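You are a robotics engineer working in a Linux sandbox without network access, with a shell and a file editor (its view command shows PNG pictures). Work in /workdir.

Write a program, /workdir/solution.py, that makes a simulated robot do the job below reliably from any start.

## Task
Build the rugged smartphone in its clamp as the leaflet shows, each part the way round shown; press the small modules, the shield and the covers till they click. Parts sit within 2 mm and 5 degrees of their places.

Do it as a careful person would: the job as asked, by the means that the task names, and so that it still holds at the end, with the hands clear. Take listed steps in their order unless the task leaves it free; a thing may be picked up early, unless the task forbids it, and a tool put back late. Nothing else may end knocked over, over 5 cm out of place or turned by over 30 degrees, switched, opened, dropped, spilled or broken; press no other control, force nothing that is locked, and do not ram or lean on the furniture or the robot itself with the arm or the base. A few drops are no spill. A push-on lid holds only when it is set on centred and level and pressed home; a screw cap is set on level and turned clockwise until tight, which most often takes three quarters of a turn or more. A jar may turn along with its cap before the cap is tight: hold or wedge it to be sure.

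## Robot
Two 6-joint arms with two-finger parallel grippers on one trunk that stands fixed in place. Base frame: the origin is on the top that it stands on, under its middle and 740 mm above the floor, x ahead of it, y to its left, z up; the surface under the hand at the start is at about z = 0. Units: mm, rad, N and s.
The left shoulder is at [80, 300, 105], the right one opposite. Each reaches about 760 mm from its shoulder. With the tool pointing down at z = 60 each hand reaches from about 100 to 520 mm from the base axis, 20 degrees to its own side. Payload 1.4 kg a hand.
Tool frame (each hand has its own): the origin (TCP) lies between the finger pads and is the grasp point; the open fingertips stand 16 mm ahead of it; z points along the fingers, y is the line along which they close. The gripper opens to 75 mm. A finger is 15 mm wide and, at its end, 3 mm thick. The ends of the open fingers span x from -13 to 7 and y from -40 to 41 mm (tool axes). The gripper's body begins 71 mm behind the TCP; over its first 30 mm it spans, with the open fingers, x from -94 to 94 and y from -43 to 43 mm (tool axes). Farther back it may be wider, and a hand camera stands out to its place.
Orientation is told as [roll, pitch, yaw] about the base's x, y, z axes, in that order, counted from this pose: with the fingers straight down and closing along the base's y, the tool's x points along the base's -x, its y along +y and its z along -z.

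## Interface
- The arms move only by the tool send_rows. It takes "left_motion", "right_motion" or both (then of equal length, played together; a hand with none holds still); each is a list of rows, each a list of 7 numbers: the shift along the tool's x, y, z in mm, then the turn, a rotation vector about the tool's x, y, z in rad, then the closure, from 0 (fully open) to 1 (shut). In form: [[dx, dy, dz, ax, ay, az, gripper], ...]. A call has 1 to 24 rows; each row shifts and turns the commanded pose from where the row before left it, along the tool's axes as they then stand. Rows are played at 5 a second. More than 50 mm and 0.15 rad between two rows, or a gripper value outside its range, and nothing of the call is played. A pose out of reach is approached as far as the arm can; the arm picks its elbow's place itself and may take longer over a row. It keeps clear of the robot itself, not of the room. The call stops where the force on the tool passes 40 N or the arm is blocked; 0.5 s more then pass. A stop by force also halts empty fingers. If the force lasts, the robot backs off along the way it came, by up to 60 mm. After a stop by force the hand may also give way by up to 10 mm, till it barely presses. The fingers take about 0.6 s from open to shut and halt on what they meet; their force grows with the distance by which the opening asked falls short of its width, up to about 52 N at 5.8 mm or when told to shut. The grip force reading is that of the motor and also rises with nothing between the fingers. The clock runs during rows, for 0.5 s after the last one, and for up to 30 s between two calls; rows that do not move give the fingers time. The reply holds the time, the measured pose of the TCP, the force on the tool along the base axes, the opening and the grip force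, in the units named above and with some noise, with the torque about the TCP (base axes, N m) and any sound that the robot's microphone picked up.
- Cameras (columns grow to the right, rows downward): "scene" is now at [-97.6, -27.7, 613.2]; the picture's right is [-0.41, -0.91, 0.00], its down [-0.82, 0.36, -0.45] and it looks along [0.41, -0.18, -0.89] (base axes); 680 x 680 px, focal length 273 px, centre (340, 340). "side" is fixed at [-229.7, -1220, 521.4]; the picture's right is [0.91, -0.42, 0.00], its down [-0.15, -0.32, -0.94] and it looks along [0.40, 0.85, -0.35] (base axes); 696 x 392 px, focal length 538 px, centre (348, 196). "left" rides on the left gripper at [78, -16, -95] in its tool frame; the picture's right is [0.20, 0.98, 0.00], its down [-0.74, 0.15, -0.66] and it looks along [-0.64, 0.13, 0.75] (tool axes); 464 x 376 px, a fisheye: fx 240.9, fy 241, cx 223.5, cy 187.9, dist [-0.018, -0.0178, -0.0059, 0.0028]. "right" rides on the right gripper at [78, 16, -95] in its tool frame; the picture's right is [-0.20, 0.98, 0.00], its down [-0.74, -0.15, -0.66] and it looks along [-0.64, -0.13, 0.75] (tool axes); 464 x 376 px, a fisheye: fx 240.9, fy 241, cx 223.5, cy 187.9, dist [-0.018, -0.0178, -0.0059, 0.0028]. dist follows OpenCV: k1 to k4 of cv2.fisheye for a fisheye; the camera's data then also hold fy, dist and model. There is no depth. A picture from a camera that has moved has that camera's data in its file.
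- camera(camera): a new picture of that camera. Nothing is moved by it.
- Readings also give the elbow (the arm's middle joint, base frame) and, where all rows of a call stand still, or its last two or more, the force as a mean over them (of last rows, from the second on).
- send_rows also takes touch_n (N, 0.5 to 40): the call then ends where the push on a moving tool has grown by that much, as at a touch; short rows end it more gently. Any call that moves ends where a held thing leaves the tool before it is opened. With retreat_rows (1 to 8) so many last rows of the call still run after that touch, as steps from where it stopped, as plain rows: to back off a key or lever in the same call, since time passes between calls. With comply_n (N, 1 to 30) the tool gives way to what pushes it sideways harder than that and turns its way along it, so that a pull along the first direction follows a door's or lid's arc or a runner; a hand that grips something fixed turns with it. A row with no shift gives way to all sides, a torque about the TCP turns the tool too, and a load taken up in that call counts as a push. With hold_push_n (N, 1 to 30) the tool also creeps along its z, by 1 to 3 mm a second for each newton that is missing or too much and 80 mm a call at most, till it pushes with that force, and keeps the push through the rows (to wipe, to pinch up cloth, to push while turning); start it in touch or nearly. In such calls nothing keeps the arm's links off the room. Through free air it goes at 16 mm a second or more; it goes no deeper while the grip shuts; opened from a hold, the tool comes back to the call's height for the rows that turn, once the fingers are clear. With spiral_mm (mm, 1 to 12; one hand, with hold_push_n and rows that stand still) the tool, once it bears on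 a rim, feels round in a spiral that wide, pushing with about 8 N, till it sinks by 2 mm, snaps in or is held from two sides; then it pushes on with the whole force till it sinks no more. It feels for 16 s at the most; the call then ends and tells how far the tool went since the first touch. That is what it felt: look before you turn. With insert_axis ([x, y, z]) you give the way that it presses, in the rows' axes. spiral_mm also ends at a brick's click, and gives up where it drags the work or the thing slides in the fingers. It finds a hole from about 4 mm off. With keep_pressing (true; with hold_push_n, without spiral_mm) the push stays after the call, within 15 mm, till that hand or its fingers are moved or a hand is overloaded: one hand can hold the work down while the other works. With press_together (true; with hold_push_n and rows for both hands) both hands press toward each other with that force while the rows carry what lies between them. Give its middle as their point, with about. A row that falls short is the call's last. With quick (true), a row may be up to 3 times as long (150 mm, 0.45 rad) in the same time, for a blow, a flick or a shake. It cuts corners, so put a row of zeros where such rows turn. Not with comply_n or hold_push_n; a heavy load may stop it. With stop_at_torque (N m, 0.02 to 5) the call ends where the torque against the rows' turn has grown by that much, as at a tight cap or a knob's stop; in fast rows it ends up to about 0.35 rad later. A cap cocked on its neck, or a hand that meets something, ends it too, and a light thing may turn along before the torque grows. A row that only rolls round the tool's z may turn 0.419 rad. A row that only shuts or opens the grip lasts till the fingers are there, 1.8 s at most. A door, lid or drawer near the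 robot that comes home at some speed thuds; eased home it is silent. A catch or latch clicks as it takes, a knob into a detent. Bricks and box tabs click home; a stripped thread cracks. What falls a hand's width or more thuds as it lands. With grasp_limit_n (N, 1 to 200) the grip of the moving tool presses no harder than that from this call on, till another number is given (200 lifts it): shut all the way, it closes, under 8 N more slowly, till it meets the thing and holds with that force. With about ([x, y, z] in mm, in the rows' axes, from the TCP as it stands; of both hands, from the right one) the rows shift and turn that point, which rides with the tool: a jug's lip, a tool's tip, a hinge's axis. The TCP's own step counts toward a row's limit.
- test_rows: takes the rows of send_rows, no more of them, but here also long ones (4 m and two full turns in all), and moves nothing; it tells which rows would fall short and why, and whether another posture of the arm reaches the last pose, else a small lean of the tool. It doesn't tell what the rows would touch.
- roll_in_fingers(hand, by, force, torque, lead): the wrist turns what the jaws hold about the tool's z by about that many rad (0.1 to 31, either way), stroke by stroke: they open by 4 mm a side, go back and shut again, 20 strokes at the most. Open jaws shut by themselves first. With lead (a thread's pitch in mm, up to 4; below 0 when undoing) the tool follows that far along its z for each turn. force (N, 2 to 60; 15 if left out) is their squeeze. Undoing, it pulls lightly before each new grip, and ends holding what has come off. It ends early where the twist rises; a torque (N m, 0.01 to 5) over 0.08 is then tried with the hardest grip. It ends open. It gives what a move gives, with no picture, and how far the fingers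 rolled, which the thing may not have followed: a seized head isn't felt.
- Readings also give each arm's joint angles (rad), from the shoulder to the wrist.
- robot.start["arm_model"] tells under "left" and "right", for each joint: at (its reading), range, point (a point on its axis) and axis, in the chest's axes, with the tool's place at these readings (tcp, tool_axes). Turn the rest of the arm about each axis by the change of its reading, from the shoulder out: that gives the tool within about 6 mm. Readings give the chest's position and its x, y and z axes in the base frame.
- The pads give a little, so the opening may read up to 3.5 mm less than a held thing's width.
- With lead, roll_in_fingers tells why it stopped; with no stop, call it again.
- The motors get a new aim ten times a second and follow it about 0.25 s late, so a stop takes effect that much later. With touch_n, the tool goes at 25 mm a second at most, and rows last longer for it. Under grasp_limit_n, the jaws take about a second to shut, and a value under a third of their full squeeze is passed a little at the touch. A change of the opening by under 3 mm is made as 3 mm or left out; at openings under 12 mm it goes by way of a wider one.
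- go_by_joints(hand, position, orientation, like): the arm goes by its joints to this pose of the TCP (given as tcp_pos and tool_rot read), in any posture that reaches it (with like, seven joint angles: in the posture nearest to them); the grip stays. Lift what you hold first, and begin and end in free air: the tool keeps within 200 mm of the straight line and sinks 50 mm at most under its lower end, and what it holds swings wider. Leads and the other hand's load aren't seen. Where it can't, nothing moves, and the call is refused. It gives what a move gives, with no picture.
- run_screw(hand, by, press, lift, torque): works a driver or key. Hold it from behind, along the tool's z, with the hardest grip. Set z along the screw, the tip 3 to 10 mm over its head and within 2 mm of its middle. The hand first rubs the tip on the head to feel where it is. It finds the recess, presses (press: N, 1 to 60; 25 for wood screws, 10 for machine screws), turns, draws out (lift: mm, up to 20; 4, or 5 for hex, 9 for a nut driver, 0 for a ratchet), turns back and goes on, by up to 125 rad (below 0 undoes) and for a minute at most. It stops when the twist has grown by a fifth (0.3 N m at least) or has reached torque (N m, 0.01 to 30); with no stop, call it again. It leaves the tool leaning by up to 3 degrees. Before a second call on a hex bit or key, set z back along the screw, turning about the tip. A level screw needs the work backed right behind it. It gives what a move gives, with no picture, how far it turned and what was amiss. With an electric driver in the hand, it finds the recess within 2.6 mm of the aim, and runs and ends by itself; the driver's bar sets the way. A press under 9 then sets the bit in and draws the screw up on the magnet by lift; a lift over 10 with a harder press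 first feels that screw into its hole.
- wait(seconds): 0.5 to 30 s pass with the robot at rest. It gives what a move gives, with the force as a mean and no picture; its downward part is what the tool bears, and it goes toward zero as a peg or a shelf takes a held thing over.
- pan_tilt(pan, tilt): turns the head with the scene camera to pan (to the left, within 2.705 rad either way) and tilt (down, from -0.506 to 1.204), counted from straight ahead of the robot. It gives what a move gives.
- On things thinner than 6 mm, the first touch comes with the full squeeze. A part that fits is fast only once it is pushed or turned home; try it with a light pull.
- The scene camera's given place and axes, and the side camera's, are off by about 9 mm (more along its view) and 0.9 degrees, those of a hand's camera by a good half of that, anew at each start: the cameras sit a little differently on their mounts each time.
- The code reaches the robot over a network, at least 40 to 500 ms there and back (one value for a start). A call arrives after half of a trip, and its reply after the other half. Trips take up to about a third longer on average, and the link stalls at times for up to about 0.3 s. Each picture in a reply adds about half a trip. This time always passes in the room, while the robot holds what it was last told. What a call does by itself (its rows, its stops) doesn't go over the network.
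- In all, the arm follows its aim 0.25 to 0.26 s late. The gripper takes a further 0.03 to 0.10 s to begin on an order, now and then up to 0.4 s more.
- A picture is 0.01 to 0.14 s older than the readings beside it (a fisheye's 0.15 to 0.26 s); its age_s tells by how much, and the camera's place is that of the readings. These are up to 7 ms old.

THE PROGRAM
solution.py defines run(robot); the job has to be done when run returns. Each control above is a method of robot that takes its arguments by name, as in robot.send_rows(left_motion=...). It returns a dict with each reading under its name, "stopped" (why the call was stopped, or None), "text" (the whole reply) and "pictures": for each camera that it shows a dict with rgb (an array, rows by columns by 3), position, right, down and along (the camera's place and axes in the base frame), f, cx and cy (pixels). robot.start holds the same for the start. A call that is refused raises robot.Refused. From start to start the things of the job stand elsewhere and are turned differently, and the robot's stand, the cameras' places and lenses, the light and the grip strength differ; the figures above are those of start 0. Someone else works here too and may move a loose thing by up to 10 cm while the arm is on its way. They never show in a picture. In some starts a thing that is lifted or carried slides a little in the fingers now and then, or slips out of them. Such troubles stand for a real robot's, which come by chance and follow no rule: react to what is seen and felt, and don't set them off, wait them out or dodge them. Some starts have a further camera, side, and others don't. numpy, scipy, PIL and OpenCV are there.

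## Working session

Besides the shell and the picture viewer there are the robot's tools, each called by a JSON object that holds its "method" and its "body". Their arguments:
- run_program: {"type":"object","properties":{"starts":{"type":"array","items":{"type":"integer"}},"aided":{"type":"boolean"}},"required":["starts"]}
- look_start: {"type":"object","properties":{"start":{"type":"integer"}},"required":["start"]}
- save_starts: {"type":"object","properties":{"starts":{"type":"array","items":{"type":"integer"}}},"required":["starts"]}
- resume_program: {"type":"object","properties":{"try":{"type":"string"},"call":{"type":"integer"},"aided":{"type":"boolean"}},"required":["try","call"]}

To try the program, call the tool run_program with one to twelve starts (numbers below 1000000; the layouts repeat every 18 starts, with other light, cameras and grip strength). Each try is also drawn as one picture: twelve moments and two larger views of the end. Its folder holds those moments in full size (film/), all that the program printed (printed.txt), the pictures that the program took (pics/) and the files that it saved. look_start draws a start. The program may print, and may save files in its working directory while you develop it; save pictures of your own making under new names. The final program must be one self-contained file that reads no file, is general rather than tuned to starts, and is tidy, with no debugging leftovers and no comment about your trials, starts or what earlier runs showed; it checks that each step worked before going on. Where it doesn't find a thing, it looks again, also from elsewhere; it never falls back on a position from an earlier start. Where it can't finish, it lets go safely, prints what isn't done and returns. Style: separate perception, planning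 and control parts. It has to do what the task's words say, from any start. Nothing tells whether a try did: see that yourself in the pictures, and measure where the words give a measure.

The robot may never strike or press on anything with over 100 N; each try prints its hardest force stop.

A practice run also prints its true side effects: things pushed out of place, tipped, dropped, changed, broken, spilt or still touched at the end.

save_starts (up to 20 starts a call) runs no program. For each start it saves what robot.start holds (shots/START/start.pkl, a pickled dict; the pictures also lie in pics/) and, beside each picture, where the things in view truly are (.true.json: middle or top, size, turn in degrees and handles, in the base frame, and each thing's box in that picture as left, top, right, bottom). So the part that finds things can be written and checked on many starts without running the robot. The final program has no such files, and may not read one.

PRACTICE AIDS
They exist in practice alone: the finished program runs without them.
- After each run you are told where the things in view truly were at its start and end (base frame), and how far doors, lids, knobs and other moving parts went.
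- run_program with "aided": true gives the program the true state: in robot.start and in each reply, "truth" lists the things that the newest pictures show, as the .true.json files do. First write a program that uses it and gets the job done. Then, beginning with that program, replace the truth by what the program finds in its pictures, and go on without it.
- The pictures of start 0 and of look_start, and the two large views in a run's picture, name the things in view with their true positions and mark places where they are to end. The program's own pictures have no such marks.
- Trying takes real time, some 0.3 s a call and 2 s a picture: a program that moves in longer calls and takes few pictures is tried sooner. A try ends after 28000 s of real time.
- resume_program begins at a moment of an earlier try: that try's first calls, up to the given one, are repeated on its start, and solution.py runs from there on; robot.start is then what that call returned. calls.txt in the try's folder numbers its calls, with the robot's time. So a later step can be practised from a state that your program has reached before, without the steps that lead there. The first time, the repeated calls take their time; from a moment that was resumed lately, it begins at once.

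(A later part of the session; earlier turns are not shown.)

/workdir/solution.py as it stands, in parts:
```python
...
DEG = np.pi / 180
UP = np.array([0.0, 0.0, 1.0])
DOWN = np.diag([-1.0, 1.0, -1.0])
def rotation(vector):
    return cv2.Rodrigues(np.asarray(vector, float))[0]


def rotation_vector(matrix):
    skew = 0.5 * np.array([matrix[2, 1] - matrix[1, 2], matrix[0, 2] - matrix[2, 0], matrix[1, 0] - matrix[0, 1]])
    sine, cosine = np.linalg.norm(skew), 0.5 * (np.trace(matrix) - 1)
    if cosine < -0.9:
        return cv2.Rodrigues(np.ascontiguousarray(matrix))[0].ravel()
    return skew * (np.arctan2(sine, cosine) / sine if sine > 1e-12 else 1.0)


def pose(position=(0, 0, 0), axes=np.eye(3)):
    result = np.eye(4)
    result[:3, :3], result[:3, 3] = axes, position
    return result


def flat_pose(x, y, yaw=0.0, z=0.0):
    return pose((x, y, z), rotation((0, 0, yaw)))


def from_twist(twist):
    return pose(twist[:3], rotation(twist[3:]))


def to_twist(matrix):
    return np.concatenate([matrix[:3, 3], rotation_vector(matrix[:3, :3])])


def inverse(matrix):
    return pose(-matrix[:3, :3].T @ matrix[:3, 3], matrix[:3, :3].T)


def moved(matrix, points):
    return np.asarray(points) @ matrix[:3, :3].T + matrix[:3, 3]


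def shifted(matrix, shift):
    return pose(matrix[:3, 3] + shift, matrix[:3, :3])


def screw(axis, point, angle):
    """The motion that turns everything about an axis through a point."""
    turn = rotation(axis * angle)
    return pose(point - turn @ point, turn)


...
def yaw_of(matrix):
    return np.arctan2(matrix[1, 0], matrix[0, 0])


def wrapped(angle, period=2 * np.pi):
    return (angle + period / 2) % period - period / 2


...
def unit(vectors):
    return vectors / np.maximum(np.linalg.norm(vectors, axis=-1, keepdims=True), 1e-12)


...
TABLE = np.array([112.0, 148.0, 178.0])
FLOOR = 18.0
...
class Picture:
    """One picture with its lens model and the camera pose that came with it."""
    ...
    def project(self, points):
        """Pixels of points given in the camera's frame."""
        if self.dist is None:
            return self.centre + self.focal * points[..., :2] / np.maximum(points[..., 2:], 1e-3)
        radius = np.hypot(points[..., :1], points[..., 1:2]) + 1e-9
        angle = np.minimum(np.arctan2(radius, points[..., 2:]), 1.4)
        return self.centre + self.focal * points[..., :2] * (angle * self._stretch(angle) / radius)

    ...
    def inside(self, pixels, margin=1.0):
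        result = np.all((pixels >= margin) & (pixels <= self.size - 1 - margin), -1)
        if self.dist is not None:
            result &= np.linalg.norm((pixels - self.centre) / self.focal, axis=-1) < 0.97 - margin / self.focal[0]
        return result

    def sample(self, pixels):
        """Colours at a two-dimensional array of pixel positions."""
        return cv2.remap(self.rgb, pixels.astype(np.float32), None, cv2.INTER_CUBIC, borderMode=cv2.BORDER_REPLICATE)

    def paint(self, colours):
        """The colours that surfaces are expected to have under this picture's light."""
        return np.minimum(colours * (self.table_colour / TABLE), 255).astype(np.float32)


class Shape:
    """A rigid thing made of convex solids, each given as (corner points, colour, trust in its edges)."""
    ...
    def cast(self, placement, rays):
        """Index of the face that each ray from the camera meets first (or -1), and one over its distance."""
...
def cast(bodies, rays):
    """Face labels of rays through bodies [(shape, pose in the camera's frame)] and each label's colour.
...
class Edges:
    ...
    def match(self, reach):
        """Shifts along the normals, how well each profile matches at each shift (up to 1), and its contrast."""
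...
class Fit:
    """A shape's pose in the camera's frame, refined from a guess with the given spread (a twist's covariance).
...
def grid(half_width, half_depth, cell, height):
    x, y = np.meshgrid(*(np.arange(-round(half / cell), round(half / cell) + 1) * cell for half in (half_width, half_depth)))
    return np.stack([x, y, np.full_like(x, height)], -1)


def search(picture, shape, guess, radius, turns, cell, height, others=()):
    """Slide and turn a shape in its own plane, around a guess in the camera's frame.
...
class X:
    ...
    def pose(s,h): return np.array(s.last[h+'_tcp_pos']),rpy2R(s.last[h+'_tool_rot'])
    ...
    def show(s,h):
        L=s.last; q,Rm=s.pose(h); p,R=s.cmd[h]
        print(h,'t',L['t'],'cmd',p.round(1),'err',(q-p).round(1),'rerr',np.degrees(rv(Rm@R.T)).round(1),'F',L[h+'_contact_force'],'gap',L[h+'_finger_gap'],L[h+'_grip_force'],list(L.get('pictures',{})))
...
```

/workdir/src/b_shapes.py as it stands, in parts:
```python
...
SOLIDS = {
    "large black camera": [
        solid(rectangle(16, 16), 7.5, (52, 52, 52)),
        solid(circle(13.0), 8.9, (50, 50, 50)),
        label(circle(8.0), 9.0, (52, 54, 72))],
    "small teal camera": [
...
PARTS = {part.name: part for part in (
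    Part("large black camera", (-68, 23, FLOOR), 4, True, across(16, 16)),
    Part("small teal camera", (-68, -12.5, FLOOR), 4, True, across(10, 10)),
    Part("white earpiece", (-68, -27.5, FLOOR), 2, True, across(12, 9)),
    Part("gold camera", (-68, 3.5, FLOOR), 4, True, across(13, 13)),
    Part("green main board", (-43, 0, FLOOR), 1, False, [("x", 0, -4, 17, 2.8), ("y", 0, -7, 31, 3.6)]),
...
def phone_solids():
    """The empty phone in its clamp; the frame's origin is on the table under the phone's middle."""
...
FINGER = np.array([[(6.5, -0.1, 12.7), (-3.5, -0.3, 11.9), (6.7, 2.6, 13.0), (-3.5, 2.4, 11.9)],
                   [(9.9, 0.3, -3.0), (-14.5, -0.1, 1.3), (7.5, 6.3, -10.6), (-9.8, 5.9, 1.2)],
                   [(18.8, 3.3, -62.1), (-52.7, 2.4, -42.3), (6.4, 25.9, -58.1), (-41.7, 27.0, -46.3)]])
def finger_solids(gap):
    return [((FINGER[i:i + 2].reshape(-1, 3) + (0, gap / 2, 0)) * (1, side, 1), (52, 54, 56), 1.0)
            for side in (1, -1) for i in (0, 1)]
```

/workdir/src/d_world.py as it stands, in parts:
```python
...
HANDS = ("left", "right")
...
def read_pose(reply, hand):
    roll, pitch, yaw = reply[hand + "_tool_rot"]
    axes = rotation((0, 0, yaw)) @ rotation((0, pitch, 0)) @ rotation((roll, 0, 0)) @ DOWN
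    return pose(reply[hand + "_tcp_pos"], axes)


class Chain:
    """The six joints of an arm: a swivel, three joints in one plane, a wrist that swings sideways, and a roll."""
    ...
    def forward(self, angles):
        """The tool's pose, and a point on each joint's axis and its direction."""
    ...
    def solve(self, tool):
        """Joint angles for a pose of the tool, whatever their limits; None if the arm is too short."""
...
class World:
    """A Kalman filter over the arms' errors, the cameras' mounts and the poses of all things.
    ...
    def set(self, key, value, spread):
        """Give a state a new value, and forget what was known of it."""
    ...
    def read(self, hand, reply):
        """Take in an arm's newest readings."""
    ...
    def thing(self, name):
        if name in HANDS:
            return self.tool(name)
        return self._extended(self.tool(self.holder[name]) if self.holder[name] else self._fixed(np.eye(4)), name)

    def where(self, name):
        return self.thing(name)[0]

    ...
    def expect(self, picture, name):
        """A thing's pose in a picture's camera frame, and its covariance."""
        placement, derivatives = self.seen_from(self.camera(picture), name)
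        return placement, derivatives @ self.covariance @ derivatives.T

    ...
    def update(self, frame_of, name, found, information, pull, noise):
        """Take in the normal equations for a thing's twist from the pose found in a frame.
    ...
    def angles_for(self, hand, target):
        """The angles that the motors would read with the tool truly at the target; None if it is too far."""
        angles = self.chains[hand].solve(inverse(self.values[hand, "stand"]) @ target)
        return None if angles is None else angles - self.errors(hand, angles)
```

```bash
cd /workdir && cat > src/e_sight.py <<'E'
# ======================================================================================
# Perception: taking pictures, and measuring the things in them
# ======================================================================================

SHAPES = {name: Shape(solids) for name, solids in {**SOLIDS, "phone": phone_solids()}.items()}
ON_TABLE = np.array([1, 1, 0.002, 1e-4, 1e-4, 0])


def on_table(shift, turn):
    """The spread of a thing that lies flat on the table."""
    return np.array([shift, shift, 0.05, 1e-4, 1e-4, turn])


class Sight:
    """Takes pictures and tells the world what they show."""

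    def __init__(self, robot, world):
        self.robot, self.world, self.finger_shapes = robot, world, {}

    def take(self, camera):
        return Picture(self.robot.camera(camera=camera)["pictures"][camera], camera)

    def shape(self, name):
        if name not in HANDS:
            return SHAPES[name]
        gap = round(self.world.gaps[name], 1)
        if gap not in self.finger_shapes:
            self.finger_shapes[gap] = Shape(finger_solids(gap), outline_only=True)
        return self.finger_shapes[gap]

    def in_front(self, picture, name, placement=None, slack=0.0):
        """The other things, in the camera's frame, that may show beside or before this one."""
        camera = inverse(self.world.camera(picture)[0])
        placement = camera @ self.world.where(name) if placement is None else placement
        radius = np.linalg.norm(self.shape(name).corners, axis=1).max() + slack
        bodies = []
        for other in self.world.things() + [picture.camera] * (picture.camera in HANDS):
            place = camera @ self.world.where(other)
            reach = radius / np.linalg.norm(placement[:3, 3]) + (
                np.linalg.norm(self.shape(other).corners, axis=1).max() / np.linalg.norm(place[:3, 3]))
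            if other != name and np.linalg.norm(unit(place[:3, 3]) - unit(placement[:3, 3])) < reach:
                bodies.append((self.shape(other), place))
        return bodies

    def _noise(self, picture, name, placement):
        """The errors that remain in a fit because a shape is not quite like the real thing."""
        eye = inverse(placement)[:3, 3]
        distance, size = np.linalg.norm(eye), np.ptp(self.shape(name).corners[:, :2], axis=0).mean()
        blur = 0.12 * distance / picture.focal[0]
        noise = np.diag([blur ** 2] * 3 + [(2 * blur / size) ** 2] * 3)
        noise[:3, :3] += np.outer(eye, eye) * (2.5 * blur / size) ** 2
        return noise

    def fit(self, picture, name, radius=0.0, turn=0.0):
        """The best fit of a thing near where it is expected, or within a radius and a turn of there."""
        guess, spread = self.world.expect(picture, name)
        shape, distance = self.shape(name), np.linalg.norm(guess[:3, 3])
        pixel, size = distance / picture.focal[0], np.ptp(shape.corners, axis=0)
        radius = max(radius, 3 * np.sqrt(spread[0, 0] + spread[1, 1] + spread[2, 2]))
        turn = max(turn, 3 * np.sqrt(spread[5, 5]))
        others = self.in_front(picture, name, guess, radius)
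        if name not in HANDS and max(radius, turn * size.max() / 2) > 5 * pixel:
            cell = max(1.2 * pixel, size.max() / 90)
            step = min(2.5 * cell / size.max(), 0.2)
            turns = np.arange(-(turn // step), turn // step + 1) * step
            height = FLOOR if name == "phone" else size[2] - 1
            guess = search(picture, shape, guess, radius + 2 * cell, turns, cell, height, others)[0][1]
            spread = spread + np.diag(np.square([cell, cell, 0, 0, 0, step]))
        spread = spread + np.diag(np.square([0.3, 0.3, 0.3, 0.003, 0.003, 0.003]))
        fit = Fit(picture, shape, guess, 2 * spread, others, (4, 2, 1.5), 900 if name == "phone" else 500)
        fit.noise = self._noise(picture, name, fit.pose)
        expected, spread = self.world.expect(picture, name)
        error, covariance = to_twist(inverse(fit.pose) @ expected), spread + fit.noise
        weight = np.linalg.solve(np.eye(6) + fit.information @ covariance, fit.information)
        error -= np.linalg.solve(fit.information + np.linalg.inv(covariance), fit.pull)
        fit.surprise = float(error @ weight @ error)
        return fit

    def accept(self, picture, name, fit):
        self.world.update(lambda: self.world.camera(picture), name, fit.pose, fit.information, fit.pull, fit.noise)

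    def measure(self, picture, name, support=0.5, surprise=40):
        """Take in a thing's pose from a picture, if it is found where it is expected."""
        fit = self.fit(picture, name)
        good = fit.support >= support and fit.surprise <= surprise and fit.count >= 30
        TRACE(name, fit, good)
        if good:
            self.accept(picture, name, fit)
        return good

    def shows(self, picture, name, within):
        place = self.world.expect(picture, name)[0][:3, 3]
        return np.linalg.norm(place) < within and place[2] > 0 and picture.inside(picture.project(place), 12)
E
cat > src/f_plan.py <<'E'
# ======================================================================================
# Planning: what is in the way, how to take a part, and how to get there
# ======================================================================================

TIP = np.array([1.5, 0.0, 13.0])
TIP_HALF_WIDTH = 5.0
TRAVEL_HEIGHT = 62.0
TILTS = (0.0, -0.12, -0.24, -0.36, -0.48, 0.15, 0.3, 0.45)
LEAFLET_LEAN = 36 * DEG
FINGER_POINTS = np.array([section[corner] + across * (section[corner + 1] - section[corner])
                          for section in [FINGER[i] + share * (FINGER[i + 1] - FINGER[i])
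                                          for i, shares in ((0, (0, 0.2, 0.45, 0.7)), (1, (0, 0.3, 0.6, 1))) for share in shares]
                          for corner in (0, 2) for across in (0, 0.5, 1)])
BODY_POINTS = np.array([(-52, 0, -108), (0, 0, -108), (58, 0, -105), (-44, 0, -145)])


def tip_of(tool):
    return moved(tool, TIP)


def tool_at(tip, yaw, tilt=0.0):
    """The tool with its fingertips at a point; a tilt below zero lowers the camera's side."""
    return pose(tip, rotation((0, 0, yaw)) @ rotation((0, tilt, 0)) @ DOWN) @ pose(-TIP)


class Hold:
    """One way of holding a part: tool is the tool's pose in the part's frame."""

    def __init__(self, hand, grip, quarter, tilt):
        self.hand, self.grip, self.quarter, self.tilt = hand, grip, quarter, tilt
        _, x, y, self.width, height = grip
        self.tool = tool_at((x, y, height + TIP_HALF_WIDTH * abs(np.sin(tilt))), quarter * np.pi / 2, tilt)

    def kind(self, part):
        """Holds of the same kind are the same but for turns that don't show on the part."""
        return self.hand, self.grip[1:], self.quarter % (4 // part.turns), self.tilt


def holds_of(part):
    return [Hold(hand, grip, quarter, tilt) for hand in HANDS for grip in part.grips
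            for quarter in ((1, 3) if grip[0] == "x" else (0, 2)) for tilt in TILTS]


class Room:
    """Everything that a hand has to keep clear of, as boxes, at one moment."""

    def __init__(self, world, leaflet, seated, hand, without=()):
        self.world, self.hand, self.chain = world, hand, world.chains[hand]
        phone = world.where("phone")
        boxes = [(leaflet @ pose((0, 0, 0), rotation((0, LEAFLET_LEAN, 0))) @ pose((100, 0, 160)), (100, 210, 170), 14),
                 (pose((0, 0, 400)), (22, 22, 400), 10), (pose(), (45, 45, 25), 4),
                 (phone, (123, 43.5, 7), 1.5), (phone @ pose((114, 0, 0)), (10, 9, 23), 3)]
        boxes += [(phone @ pose((side * 89, 0, 0)), (7, 27, 18), 0.5) for side in (1, -1)]
        boxes += [(phone @ pose((side * 80.75, 0, 0)), (1.5, 39, 22), 0) for side in (1, -1)]
        boxes += [(phone @ pose((0, side * 37.55, 0)), (82, 1.5, 22), 0) for side in (1, -1)]
        for name in world.things():
            if name in PARTS and name not in without and not world.holder[name]:
                for points, _, _ in SOLIDS[name]:
                    if np.ptp(points[:, 2]) > 0.5:
                        centre = world.where(name) @ pose((points.min(0) + points.max(0)) / 2)
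                        boxes.append((centre, np.ptp(points, axis=0) / 2, 0 if name in seated else 3))
        for arm, chain in world.chains.items():
            foot = pose(chain.points[0] * (1, 1, 0))
            boxes += [(foot, (38, 100, 20), 3)] + [(foot, (36, 36, 145), 3)]
            if arm != hand:
                posture = world.postures[arm]
                for centre in np.vstack([self._arm_points(posture.points, 1), moved(posture.tool, BODY_POINTS), posture.tool[:3, 3]]):
                    boxes.append((pose(centre), (42, 42, 42), 15))
        self.frames = np.array([inverse(box[0])[:3] for box in boxes])
        self.halves, self.margins = np.array([box[1] for box in boxes]), np.array([box[2] for box in boxes])

    @staticmethod
    def _arm_points(joints, first):
        return np.array([joints[i] + share * (joints[i + 1] - joints[i]) for i in range(first, 3) for share in (0.33, 0.67, 1)]
                        + [joints[4]])

    def distance(self, points, radii=0.0):
        """How far balls are from the nearest box, beyond its margin."""
        outside = np.abs(self.frames[:, :, :3] @ points.T + self.frames[:, :, 3:]) - self.halves[:, :, None]
        distance = np.linalg.norm(np.maximum(outside, 0), axis=1) + np.minimum(outside.max(1), 0)
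        return (distance - self.margins[:, None] - radii).min(0)

    def clearance(self, tool, gap, margin=0.04):
        """The room around the fingers and around the rest of the arm at a pose; None if it is out of reach."""
        angles = self.world.angles_for(self.hand, tool)
        if self.chain.margin(angles) < margin:
            return None
        joints = self.chain.forward(angles)[1]
        finger = FINGER_POINTS + (0, gap / 2, 0)
        balls = np.vstack([moved(tool, BODY_POINTS), self._arm_points(joints, 2)[1:]])
        upper_arm = joints[1] + np.linspace(0, 0.6, 4)[:, None] * (joints[2] - joints[1])
        own = np.linalg.norm(balls[:4, None] - upper_arm, axis=2).min() - 80
        return (self.distance(moved(tool, np.vstack([finger, finger * (1, -1, 1)]))).min(),
                min(self.distance(balls, 42).min(), own))

    def eased(self, tool, margin=0.06):
        """The pose, leaning about the fingertips as far as the wrist needs."""
        for _ in range(8):
            angles = self.world.angles_for(self.hand, tool)
            excess = 0.15 if angles is None else angles[3] - self.chain.limits[3, 1] + margin
            if excess <= 0:
                break
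            tip = tip_of(tool)
            tool = screw(unit(np.cross(tip - self.chain.points[0], UP)), tip, min(excess + 0.005, 0.3)) @ tool
        return tool

    def _leg(self, start, end):
        """Poses along a straight line between two poses, kept off the arm's own foot."""
        foot = self.chain.points[0] * (1, 1, 0)
        tips, facing = [tip_of(start) - foot, tip_of(end) - foot], []
        for tip, tool in zip(tips, (start, end)):
            local = rotation((0, 0, -np.arctan2(tip[1], tip[0]))) @ tool[:3, :3] @ DOWN
            yaw = np.arctan2(local[1, 0] - local[0, 1], local[0, 0] + local[1, 1])
            facing.append(np.r_[yaw, rotation_vector(local @ rotation((0, 0, -yaw)))])
        radii = [np.hypot(*tip[:2]) for tip in tips]
        count = int(max(np.linalg.norm(tips[1] - tips[0]) / 35, np.abs(facing[1] - facing[0]).max() / 0.14)) + 1
        poses = []
        for share in np.arange(1, count + 1) / count:
            tip, turn = tips[0] + share * (tips[1] - tips[0]), facing[0] + share * (facing[1] - facing[0])
            least = min(radii[0] + 900 * share, radii[1] + 900 * (1 - share), 240, max(radii))
            tip[:2] *= max(1, least / np.hypot(*tip[:2]))
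            axes = rotation((0, 0, np.arctan2(tip[1], tip[0]))) @ rotation(turn[1:]) @ rotation((0, 0, turn[0])) @ DOWN
            poses.append(self.eased(pose(tip + foot, axes) @ pose(-TIP), 0.06 if share < 1 else 0.02))
        return poses

    def route(self, start, end, gap):
        """Poses from one pose to another: up, across by the way with the most room, and down."""
        high = [self.eased(shifted(tool, UP * max(TRAVEL_HEIGHT - tip_of(tool)[2], 0))) for tool in (start, end)]
        foot, best = self.chain.points[0] * (1, 1, 0), None
        stops = [None] + [tool_at(foot + (radius * np.cos(heading), radius * np.sin(heading), TRAVEL_HEIGHT + 15), heading)
                          for radius in (270, 210, 330) for heading in (0, -0.5, 0.5, -0.9, 0.9)]
        for stop in stops:
            poses = self._leg(*high) if stop is None else self._leg(high[0], stop) + self._leg(stop, high[1])
            room = min(min(self.clearance(tool, gap, 0.0) or (-50,)) for tool in poses)
            if best is None or room > best[0] + 1:
                best = room, poses
            if room > 0:
                break
        rise = [self.eased(shifted(start, UP * lift), 0.02) for lift in (12, 25) if lift < tip_of(high[0])[2] - tip_of(start)[2]]
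        return rise + high[:1] + best[1] + [end]

    def cost(self, hold, place, gap):
        """How awkward it is to hold a part that stands at a place; None if it can't be done."""
        tool = place @ hold.tool
        low = self.clearance(tool, gap, 0.07)
        if low is None or min(low) < 0:
            return None
        high = self.clearance(self.eased(shifted(tool, UP * (TRAVEL_HEIGHT - tip_of(tool)[2]))), gap)
        if high is None or min(high) < 0:
            return None
        margin = self.chain.margin(self.world.angles_for(self.hand, tool))
        return 4 * hold.tilt ** 2 + 0.3 * abs(hold.tilt) + 2 * max(0.15 - margin, 0) + 0.3 * max(2 - low[0], 0) + 0.02 * max(10 - low[1], 0)
E
cat > src/g_hand.py <<'E'
# ======================================================================================
# Control: one hand
# ======================================================================================

FULL_GAP = 75.0


class Hand:
    """Moves a hand to true poses. command is the pose that the motors were last told."""

    def __init__(self, robot, world, name):
        self.robot, self.world, self.name = robot, world, name
        self.command, self.closure, self.reply = world.postures[name].tool, 0.0, robot.start

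    def tool(self):
        return self.world.where(self.name)

    def gap(self):
        return self.world.gaps[self.name]

    def send(self, rows, **options):
        """Play twists from the commanded pose on; tells whether all of them were played."""
        for first in range(0, len(rows), 24):
            part = rows[first:first + 24]
            self.reply = self.robot.send_rows(
                **{self.name + "_motion": [[*map(float, row), self.closure] for row in part]}, **options)
            self.world.read(self.name, self.reply)
            CALL(self, part, options)
            if self.reply["stopped"] or "out of reach" in self.reply["text"]:
                self.command = self.world.postures[self.name].tool
                return False
            for row in part:
                self.command = self.command @ from_twist(row)
        return True

    def play(self, commands, step=45.0, **options):
        rows, before = [], self.command
        for command in commands:
            twist = to_twist(inverse(before) @ command)
            count = int(max(np.linalg.norm(twist[:3]) / step, np.linalg.norm(twist[3:]) / 0.145)) + 1
            between = [before @ from_twist(twist * i / count) for i in range(count + 1)]
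            rows += [to_twist(inverse(a) @ b) for a, b in zip(between, between[1:])]
            before = command
        return self.send(rows, **options)

    def follow(self, poses, **options):
        """Go through true poses, as far as the model of the arm's errors tells."""
        chain = self.world.chains[self.name]
        angles = [self.world.angles_for(self.name, tool) for tool in poses]
        return self.play([chain.forward(each)[0] for each in angles if each is not None], **options)

    def nudge(self, target, gain=1.0, **options):
        """Move the command by what the tool lacks of a true pose."""
        return self.play([self.command @ from_twist(gain * to_twist(inverse(self.tool()) @ target))], **options)

    def miss(self, target):
        """How far the fingertips are from a pose: sideways, upward and in angle."""
        error = tip_of(self.tool()) - tip_of(target)
        return np.hypot(*error[:2]), error[2], np.linalg.norm(to_twist(inverse(target) @ self.tool())[3:])

    def settle(self, target, sideways=0.5, upward=0.7, tries=12):
        """Nudge the hand, whose joints stick and jump, till it is near enough to a true pose."""
        for _ in range(tries):
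            aside, above, turn = self.miss(target)
            if aside <= sideways and abs(above) <= upward and turn < 0.012:
                return True
            if not self.nudge(target, 0.9):
                break
        return False

    def set_gap(self, gap, **options):
        self.closure = float(np.clip(1 - gap / FULL_GAP, 0, 1))
        return self.send([np.zeros(6)], **options)
E
python - <<'E'
s=open('/workdir/src/d_world.py').read()
s=s.replace('''    def where(self, name):''','''    def things(self):
        return [key for key in self.values if isinstance(key, str)]

    def where(self, name):''')
open('/workdir/src/d_world.py','w').write(s)
s=open('/workdir/src/e_sight.py').read()
s=s.replace("ON_TABLE = np.array([1, 1, 0.002, 1e-4, 1e-4, 0])\n","")
open('/workdir/src/e_sight.py','w').write(s)
E
cat > dev/hooks.py <<'E'
import pickle, time
np.set_printoptions(precision=2,suppress=True,linewidth=200)
LOGF=open('log.txt','w'); REC=[]
def LOG(*a): print(*a,file=LOGF,flush=True)
def TRACE(name,fit,good): LOG('    fit %-20s sup %.2f n %d sur %.1f %s'%(name,fit.support,fit.count,fit.surprise,'' if good else 'REJECTED'))
def CALL(hand,rows,options):
    r=hand.reply; h=hand.name; extra=[l for l in r['text'].split('\n') if not re.match(r'(t:|left|right|chest|head)',l)]
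    LOG('  %s t%.1f n%d'%(h[0],r['t'],len(rows)),np.sum(rows,0)[:3],options or '','tip',tip_of(hand.tool()),'F',r[h+'_contact_force'],'gap',r[h+'_finger_gap'],r[h+'_grip_force'],r['stopped'] or '',extra or '')
class Rec:
    Refused=None
    def __init__(s,robot): s.r=robot; s.start=robot.start; s.Refused=robot.Refused; s.truth={}; s.note(robot.start); REC.append(('start',{},robot.start))
    def note(s,r):
        for t in r.get('truth') or []: s.truth[t['name']]=t
    def __getattr__(s,n):
        def f(**k):
            r=getattr(s.r,n)(**k); s.note(r); REC.append((n,k,r)); return r
        return f
def dump(extra=None): pickle.dump((REC,extra),open('rec.pkl','wb'))
E
cat > dev/e6.py <<'E'
def truth_pose(t): return flat_pose(*t['centre'][:2],t['yaw']*DEG)
def find_phone(pic):
    g=grid(250,450,2.5,17)+(350,0,0); px=pic.project(moved(inverse(pic.pose),g)); im=pic.sample(px); best=(-1,)
    rays=unit(grid(67.5,130,2.5,-3000))
    for yaw in np.arange(-102,-77,4)*DEG:
        lab,col=cast([(SHAPES['phone'],flat_pose(0,0,yaw,-3017))],rays); t=cv2.GaussianBlur(pic.paint(col)[lab],(0,0),0.8)
        r=cv2.matchTemplate(im,t,cv2.TM_CCOEFF_NORMED); v,u=np.unravel_index(r.argmax(),r.shape)
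        if r.max()>best[0]: best=(r.max(),flat_pose(*g[v+52,u+27,:2],yaw))
    return best[1]
class Exp:
    def __init__(s,robot):
        s.robot=robot=Rec(robot); s.w=w=World(robot.start); s.sight=Sight(robot,w); s.hands={h:Hand(robot,w,h) for h in HANDS}; s.seated=set(); s.views=[]
        L=robot.truth['leaflet']; s.leaflet=flat_pose(*L['centre'][:2],(L['yaw']+90)*DEG)@pose((-96,0,0))
        w.set('phone',find_phone(Picture(robot.start['pictures']['scene'])),on_table(12,0.04))
        for h in HANDS: s.sight.measure(Picture(robot.start['pictures'][h],h),h,0.3)
        for h in HANDS: s.park(h)
        for h in HANDS:
            c=w.where('phone')[:3,3]; foot=w.chains[h].points[0]; az=np.arctan2(*(c-foot)[1::-1])
            for dy,back,z,tilt in ((0,70,100,0),(0.9,20,70,0),(-0.9,20,70,0),(0,0,55,-0.3)):
                yaw=az+dy; tip=c-back*np.array([np.cos(yaw),np.sin(yaw),0])*-0.3; tip[2]=z; v=(tip-foot)*(1,1,0); tip-=unit(v)*max(np.linalg.norm(v)-480,0)
                s.go(h,tool_at(tip,yaw,tilt)); s.look(h)
            s.park(h)
        s.sync()
        LOG('phone',w.where('phone')[:3,3],yaw_of(w.where('phone'))/DEG)
    def sync(s):
        for n,t in s.robot.truth.items():
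            if n in PARTS and n not in s.w.values: s.w.set(n,truth_pose(t),on_table(4,0.04))
    def room(s,h,without=()): return Room(s.w,s.leaflet,s.seated,h,without)
    def go(s,h,T):
        H=s.hands[h]; room=s.room(h); return H.follow(room.route(H.tool(),room.eased(T),H.gap()))
    def park(s,h):
        sg=1 if h=='left' else -1; s.go(h,tool_at((290,sg*380,120),sg*0.3))
    def look(s,h,first=(),tag=''):
        p=s.sight.take(h); LOG('look',h,tag)
        if s.sight.shows(p,'phone',330): s.sight.measure(p,'phone',0.45)
        s.sight.measure(p,h,0.4)
        for n in list(first)+[n for n in s.w.things() if n in PARTS and n not in first]:
            if n in first or s.sight.shows(p,n,260): s.sight.measure(p,n)
        s.views.append((len(REC)-1,h,tag,dict(s.w.gaps),{n:s.w.expect(p,n) for n in s.w.things()+[h]}))
        return p
    def pick_only(s,name):
        part=PARTS[name]; R={h:s.room(h,[name]) for h in HANDS}; O=s.w.where(name)
        c=[(R[k.hand].cost(k,O,k.width+10),i,k) for i,k in enumerate(holds_of(part))]; return [x[2] for x in sorted(x for x in c if x[0] is not None)]
def run(robot):
  try:
    e=Exp(robot); w=e.w; todo=[]
    for name in PARTS:
        if name not in w.values: continue
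        ks=e.pick_only(name); LOG(name,len(ks))
        if not ks: continue
        h=ks[0].hand; seen={}
        for k in ks:
            if k.hand==h: seen.setdefault(k.quarter,k)
        todo.append((h,name,list(seen.values())))
    for hand in HANDS:
      H=e.hands[hand]
      for h,name,ks in todo:
        if h!=hand: continue
        for i,k in enumerate(ks[:3]):
            e.go(h,shifted(w.where(name)@k.tool,UP*(35 if i==0 else 12))); e.look(h,[name],name); e.sync()
            if i==0: H.follow([shifted(w.where(name)@k.tool,UP*10)]); e.look(h,[name],name)
        t=e.robot.truth[name]; O=w.where(name); LOG('EST',name,O[:2,3]-t['centre'][:2],wrapped(yaw_of(O)-t['yaw']*DEG)/DEG)
      if hand=='left' or True:
        room=e.room(hand); sg=1 if hand=='left' else -1
        for x,y in [(x,sg*y) for x in (300,260,340,220) for y in (250,300,200,350,150)]:
            T=tool_at((x,y,8),0); c=room.clearance(T,20)
            if c and min(c)>8: break
        H.set_gap(20); e.go(hand,shifted(T,UP*5)); e.look(hand); H.settle(T); LOG('TOUCH')
        for i in range(16): H.play([shifted(H.command,-UP*1.0)])
        e.look(hand,tag='touch'); H.follow([shifted(T,UP*30)]); H.set_gap(75)
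      e.park(hand)
  finally: dump(e.views)
E
cat src/[a-g]_*.py dev/hooks.py dev/e6.py > solution.py
cat > dev/fake.py <<'E'
# kinematic stand-in: checks that the code runs
import sys,os; os.makedirs('/tmp/fk',exist_ok=True); os.chdir('/tmp/fk'); exec(open('/workdir/solution.py').read())
import json
class Fake:
    class Refused(Exception): pass
    def __init__(s,n):
        s.start=pickle.load(open(f'/workdir/shots/{n}/start.pkl','rb')); s.start['truth']=json.load(open(f'/workdir/shots/{n}/pics/000_scene.true.json'))['things']; s.T={h:read_pose(s.start,h) for h in HANDS}; s.l=dict(s.start); s.ch={h:Chain(s.start,h) for h in HANDS}
    def send_rows(s,**k):
        from scipy.spatial.transform import Rotation as R
        s.l=dict(s.l,stopped=None,text='')
        for h in HANDS:
            for r in k.get(h+'_motion',[]):
                assert np.linalg.norm(r[:3])<=50 and np.linalg.norm(r[3:6])<=.15; s.T[h]=s.T[h]@from_twist(np.array(r[:6])); s.l[h+'_finger_gap']=75*(1-r[6])
                if s.ch[h].margin(s.ch[h].solve(s.T[h]))<0: print('LIMIT',h,s.ch[h].solve(s.T[h]))
            s.l[h+'_tcp_pos']=s.T[h][:3,3]; s.l[h+'_tool_rot']=R.from_matrix(s.T[h][:3,:3]@DOWN).as_euler('xyz')
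        return s.l
    def camera(s,camera): d=dict(s.start['pictures'][camera]); d['rgb']=d['rgb']*0+np.uint8(TABLE); return dict(pictures={camera:d})
t=time.time(); run(Fake(int(sys.argv[1]))); print(time.time()-t,len(REC))
E
export OMP_NUM_THREADS=1; python dev/fake.py 1 | tail; grep -v '^ ' /tmp/fk/log.txt | head -40
```

```text
16.26674509048462 193
look left 
look left 
look left 
look left 
look right 
look right 
look right 
look right 
phone [282.5   5.    0. ] -90.0
large black camera 13
small teal camera 23
white earpiece 0
gold camera 33
green main board 31
copper shield 16
red headphone jack 29
blue charging module 23
loudspeaker 37
silver buzzer 37
yellow card reader 18
silver battery 24
black camera cover 30
grey speaker cover 24
orange battery door 20
look left large black camera
look left large black camera
look left large black camera
EST large black camera [0. 0.] 0.0
look left small teal camera
look left small teal camera
look left small teal camera
look left small teal camera
EST small teal camera [0. 0.] 0.0
look left gold camera
look left gold camera
look left gold camera
look left gold camera
EST gold camera [0. 0.] 0.0
look left green main board
look left green main board
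```

{"method": "run_program", "body": {"starts": [1,2,5,9], "aided": true}}

```text
start 1: the program ran to its end; ended at 328 s after 215 calls; force stops 0; side effects: none; picture: runs/010_start1/film.png
truly, at the start (base frame, mm): green main board middle [128.0, 168.0, 4.0], turned 86.0 degrees; silver battery middle [303.0, 325.0, 5.0], turned 86.0 degrees; large black camera middle [377.0, 208.0, 4.0], turned -62.0 degrees; gold camera middle [219.0, 167.0, 4.0], turned 7.0 degrees; small teal camera middle [385.0, 63.0, 4.0], turned 86.0 degrees; white earpiece middle [298.0, 137.0, 4.0], turned 38.0 degrees; loudspeaker middle [179.0, 75.0, 4.0], turned 15.0 degrees; blue charging module middle [272.0, -253.0, 4.0], turned -155.0 degrees; yellow card reader middle [220.0, -312.0, 3.0], turned -167.0 degrees; silver buzzer middle [170.0, -59.0, 3.0], turned 61.0 degrees; red headphone jack middle [359.0, 23.0, 4.0], turned 16.0 degrees; black camera cover middle [311.0, -165.0, 7.0], turned 8.0 degrees; grey speaker cover middle [324.0, -372.0, 7.0], turned 87.0 degrees; orange battery door middle [187.0, -231.0, 7.0], turned 131.0 degrees; copper shield middle [199.0, 293.0, 3.0], turned 34.0 degrees; leaflet middle [524.0, 0.0, 133.0], turned -90.0 degrees
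truly, at the end (base frame, mm): green main board middle [128.0, 168.0, 4.0], turned 86.0 degrees; silver battery middle [303.0, 325.0, 5.0], turned 86.0 degrees; large black camera middle [377.0, 208.0, 4.0], turned -62.0 degrees; gold camera middle [219.0, 167.0, 4.0], turned 7.0 degrees; small teal camera middle [385.0, 63.0, 4.0], turned 86.0 degrees; white earpiece middle [298.0, 137.0, 4.0], turned 38.0 degrees; loudspeaker middle [179.0, 75.0, 4.0], turned 15.0 degrees; blue charging module middle [272.0, -253.0, 4.0], turned -155.0 degrees; yellow card reader middle [220.0, -312.0, 3.0], turned -167.0 degrees; silver buzzer middle [170.0, -59.0, 3.0], turned 61.0 degrees; red headphone jack middle [359.0, 23.0, 4.0], turned 16.0 degrees; black camera cover middle [311.0, -165.0, 7.0], turned 8.0 degrees; grey speaker cover middle [324.0, -372.0, 7.0], turned 87.0 degrees; orange battery door middle [187.0, -231.0, 7.0], turned 131.0 degrees; copper shield middle [199.0, 293.0, 3.0], turned 34.0 degrees; leaflet middle [531.0, 0.0, 133.0], turned -92.0 degrees

start 2: the program ran to its end; ended at 403 s after 200 calls; force stops 1, the hardest at 40 N; side effects: none; picture: runs/010_start2/film.png
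truly, at the start (base frame, mm): green main board middle [306.0, 23.0, 4.0], turned -35.0 degrees; silver battery middle [378.0, 258.0, 5.0], turned 152.0 degrees; large black camera middle [427.0, 456.0, 4.0], turned 39.0 degrees; gold camera middle [435.0, 54.0, 4.0], turned -167.0 degrees; small teal camera middle [219.0, 19.0, 4.0], turned -147.0 degrees; white earpiece middle [227.0, 457.0, 4.0], turned 57.0 degrees; loudspeaker middle [447.0, 108.0, 4.0], turned 142.0 degrees; blue charging module middle [370.0, -94.0, 4.0], turned -178.0 degrees; yellow card reader middle [440.0, -36.0, 3.0], turned -139.0 degrees; silver buzzer middle [221.0, 102.0, 3.0], turned 122.0 degrees; red headphone jack middle [306.0, 215.0, 4.0], turned 79.0 degrees; black camera cover middle [186.0, -127.0, 7.0], turned 48.0 degrees; grey speaker cover middle [378.0, -183.0, 7.0], turned -151.0 degrees; orange battery door middle [411.0, -294.0, 7.0], turned -153.0 degrees; copper shield middle [259.0, 219.0, 3.0], turned -20.0 degrees; leaflet middle [600.0, -20.0, 133.0], turned -92.0 degrees
truly, at the end (base frame, mm): green main board middle [306.0, 23.0, 4.0], turned -35.0 degrees; silver battery middle [378.0, 258.0, 5.0], turned 152.0 degrees; large black camera middle [427.0, 456.0, 4.0], turned 39.0 degrees; small teal camera middle [219.0, 19.0, 4.0], turned -147.0 degrees; white earpiece middle [227.0, 457.0, 4.0], turned 57.0 degrees; loudspeaker middle [447.0, 108.0, 4.0], turned 142.0 degrees; blue charging module middle [370.0, -94.0, 4.0], turned -178.0 degrees; yellow card reader middle [440.0, -36.0, 3.0], turned -139.0 degrees; silver buzzer middle [221.0, 102.0, 3.0], turned 122.0 degrees; red headphone jack middle [306.0, 215.0, 4.0], turned 79.0 degrees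; black camera cover middle [186.0, -127.0, 7.0], turned 48.0 degrees; grey speaker cover middle [378.0, -183.0, 7.0], turned -151.0 degrees; orange battery door middle [411.0, -294.0, 7.0], turned -153.0 degrees; copper shield middle [259.0, 219.0, 3.0], turned -20.0 degrees

start 5: the program ran to its end; ended at 350 s after 214 calls; force stops 0; side effects: none; picture: runs/010_start5/film.png
truly, at the start (base frame, mm): green main board middle [282.0, 366.0, 4.0], turned 103.0 degrees; silver battery middle [337.0, 502.0, 5.0], turned -130.0 degrees; large black camera middle [127.0, 163.0, 4.0], turned 102.0 degrees; gold camera middle [167.0, 192.0, 4.0], turned 34.0 degrees; small teal camera middle [429.0, 232.0, 4.0], turned 173.0 degrees; white earpiece middle [218.0, 154.0, 4.0], turned -131.0 degrees; loudspeaker middle [206.0, -215.0, 4.0], turned 161.0 degrees; blue charging module middle [153.0, -214.0, 4.0], turned 69.0 degrees; yellow card reader middle [198.0, -162.0, 3.0], turned 98.0 degrees; silver buzzer middle [251.0, 136.0, 3.0], turned -176.0 degrees; red headphone jack middle [375.0, 261.0, 4.0], turned -44.0 degrees; black camera cover middle [313.0, -147.0, 7.0], turned -74.0 degrees; grey speaker cover middle [64.0, 108.0, 7.0], turned 0.0 degrees; orange battery door middle [223.0, -48.0, 7.0], turned 165.0 degrees; copper shield middle [388.0, 67.0, 3.0], turned 10.0 degrees; leaflet middle [562.0, 24.0, 133.0], turned -91.0 degrees
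truly, at the end (base frame, mm): green main board middle [282.0, 366.0, 4.0], turned 103.0 degrees; silver battery middle [337.0, 502.0, 5.0], turned -130.0 degrees; large black camera middle [127.0, 163.0, 4.0], turned 102.0 degrees; gold camera middle [167.0, 192.0, 4.0], turned 34.0 degrees; small teal camera middle [429.0, 232.0, 4.0], turned 173.0 degrees; white earpiece middle [218.0, 154.0, 4.0], turned -131.0 degrees; loudspeaker middle [206.0, -215.0, 4.0], turned 161.0 degrees; blue charging module middle [153.0, -214.0, 4.0], turned 69.0 degrees; yellow card reader middle [198.0, -162.0, 3.0], turned 98.0 degrees; silver buzzer middle [251.0, 136.0, 3.0], turned -176.0 degrees; red headphone jack middle [375.0, 261.0, 4.0], turned -44.0 degrees; black camera cover middle [313.0, -147.0, 7.0], turned -74.0 degrees; grey speaker cover middle [64.0, 108.0, 7.0], turned 0.0 degrees; orange battery door middle [223.0, -48.0, 7.0], turned 165.0 degrees; copper shield middle [388.0, 67.0, 3.0], turned 10.0 degrees; leaflet middle [563.0, 24.0, 133.0], turned -92.0 degrees

start 9: the program ran to its end; ended at 341 s after 201 calls; force stops 0; side effects: none; picture: runs/010_start9/film.png
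truly, at the start (base frame, mm): green main board middle [273.0, -204.0, 4.0], turned -143.0 degrees; silver battery middle [272.0, 16.0, 5.0], turned -117.0 degrees; large black camera middle [478.0, 150.0, 4.0], turned 180.0 degrees; gold camera middle [308.0, 123.0, 4.0], turned -123.0 degrees; small teal camera middle [431.0, -78.0, 4.0], turned -68.0 degrees; white earpiece middle [223.0, -88.0, 4.0], turned 72.0 degrees; loudspeaker middle [306.0, -103.0, 4.0], turned -152.0 degrees; blue charging module middle [404.0, -249.0, 4.0], turned 56.0 degrees; yellow card reader middle [208.0, -255.0, 3.0], turned -4.0 degrees; silver buzzer middle [136.0, 78.0, 3.0], turned 27.0 degrees; red headphone jack middle [396.0, -321.0, 4.0], turned 147.0 degrees; black camera cover middle [561.0, -353.0, 7.0], turned 0.0 degrees; grey speaker cover middle [268.0, -393.0, 7.0], turned -85.0 degrees; orange battery door middle [238.0, -521.0, 7.0], turned -83.0 degrees; copper shield middle [361.0, 71.0, 3.0], turned -139.0 degrees; leaflet middle [609.0, -32.0, 133.0], turned -91.0 degrees
truly, at the end (base frame, mm): green main board middle [273.0, -204.0, 4.0], turned -143.0 degrees; silver battery middle [272.0, 16.0, 5.0], turned -117.0 degrees; large black camera middle [478.0, 150.0, 4.0], turned 180.0 degrees; gold camera middle [331.0, 171.0, 4.0], turned -124.0 degrees; small teal camera middle [431.0, -78.0, 4.0], turned -68.0 degrees; white earpiece middle [223.0, -88.0, 4.0], turned 72.0 degrees; loudspeaker middle [306.0, -103.0, 4.0], turned -152.0 degrees; blue charging module middle [404.0, -249.0, 4.0], turned 56.0 degrees; yellow card reader middle [208.0, -255.0, 3.0], turned -4.0 degrees; silver buzzer middle [136.0, 78.0, 3.0], turned 27.0 degrees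; red headphone jack middle [396.0, -321.0, 4.0], turned 147.0 degrees; black camera cover middle [561.0, -353.0, 7.0], turned 0.0 degrees; grey speaker cover middle [268.0, -393.0, 7.0], turned -85.0 degrees; orange battery door middle [238.0, -521.0, 7.0], turned -83.0 degrees; copper shield middle [361.0, 71.0, 3.0], turned -139.0 degrees
```

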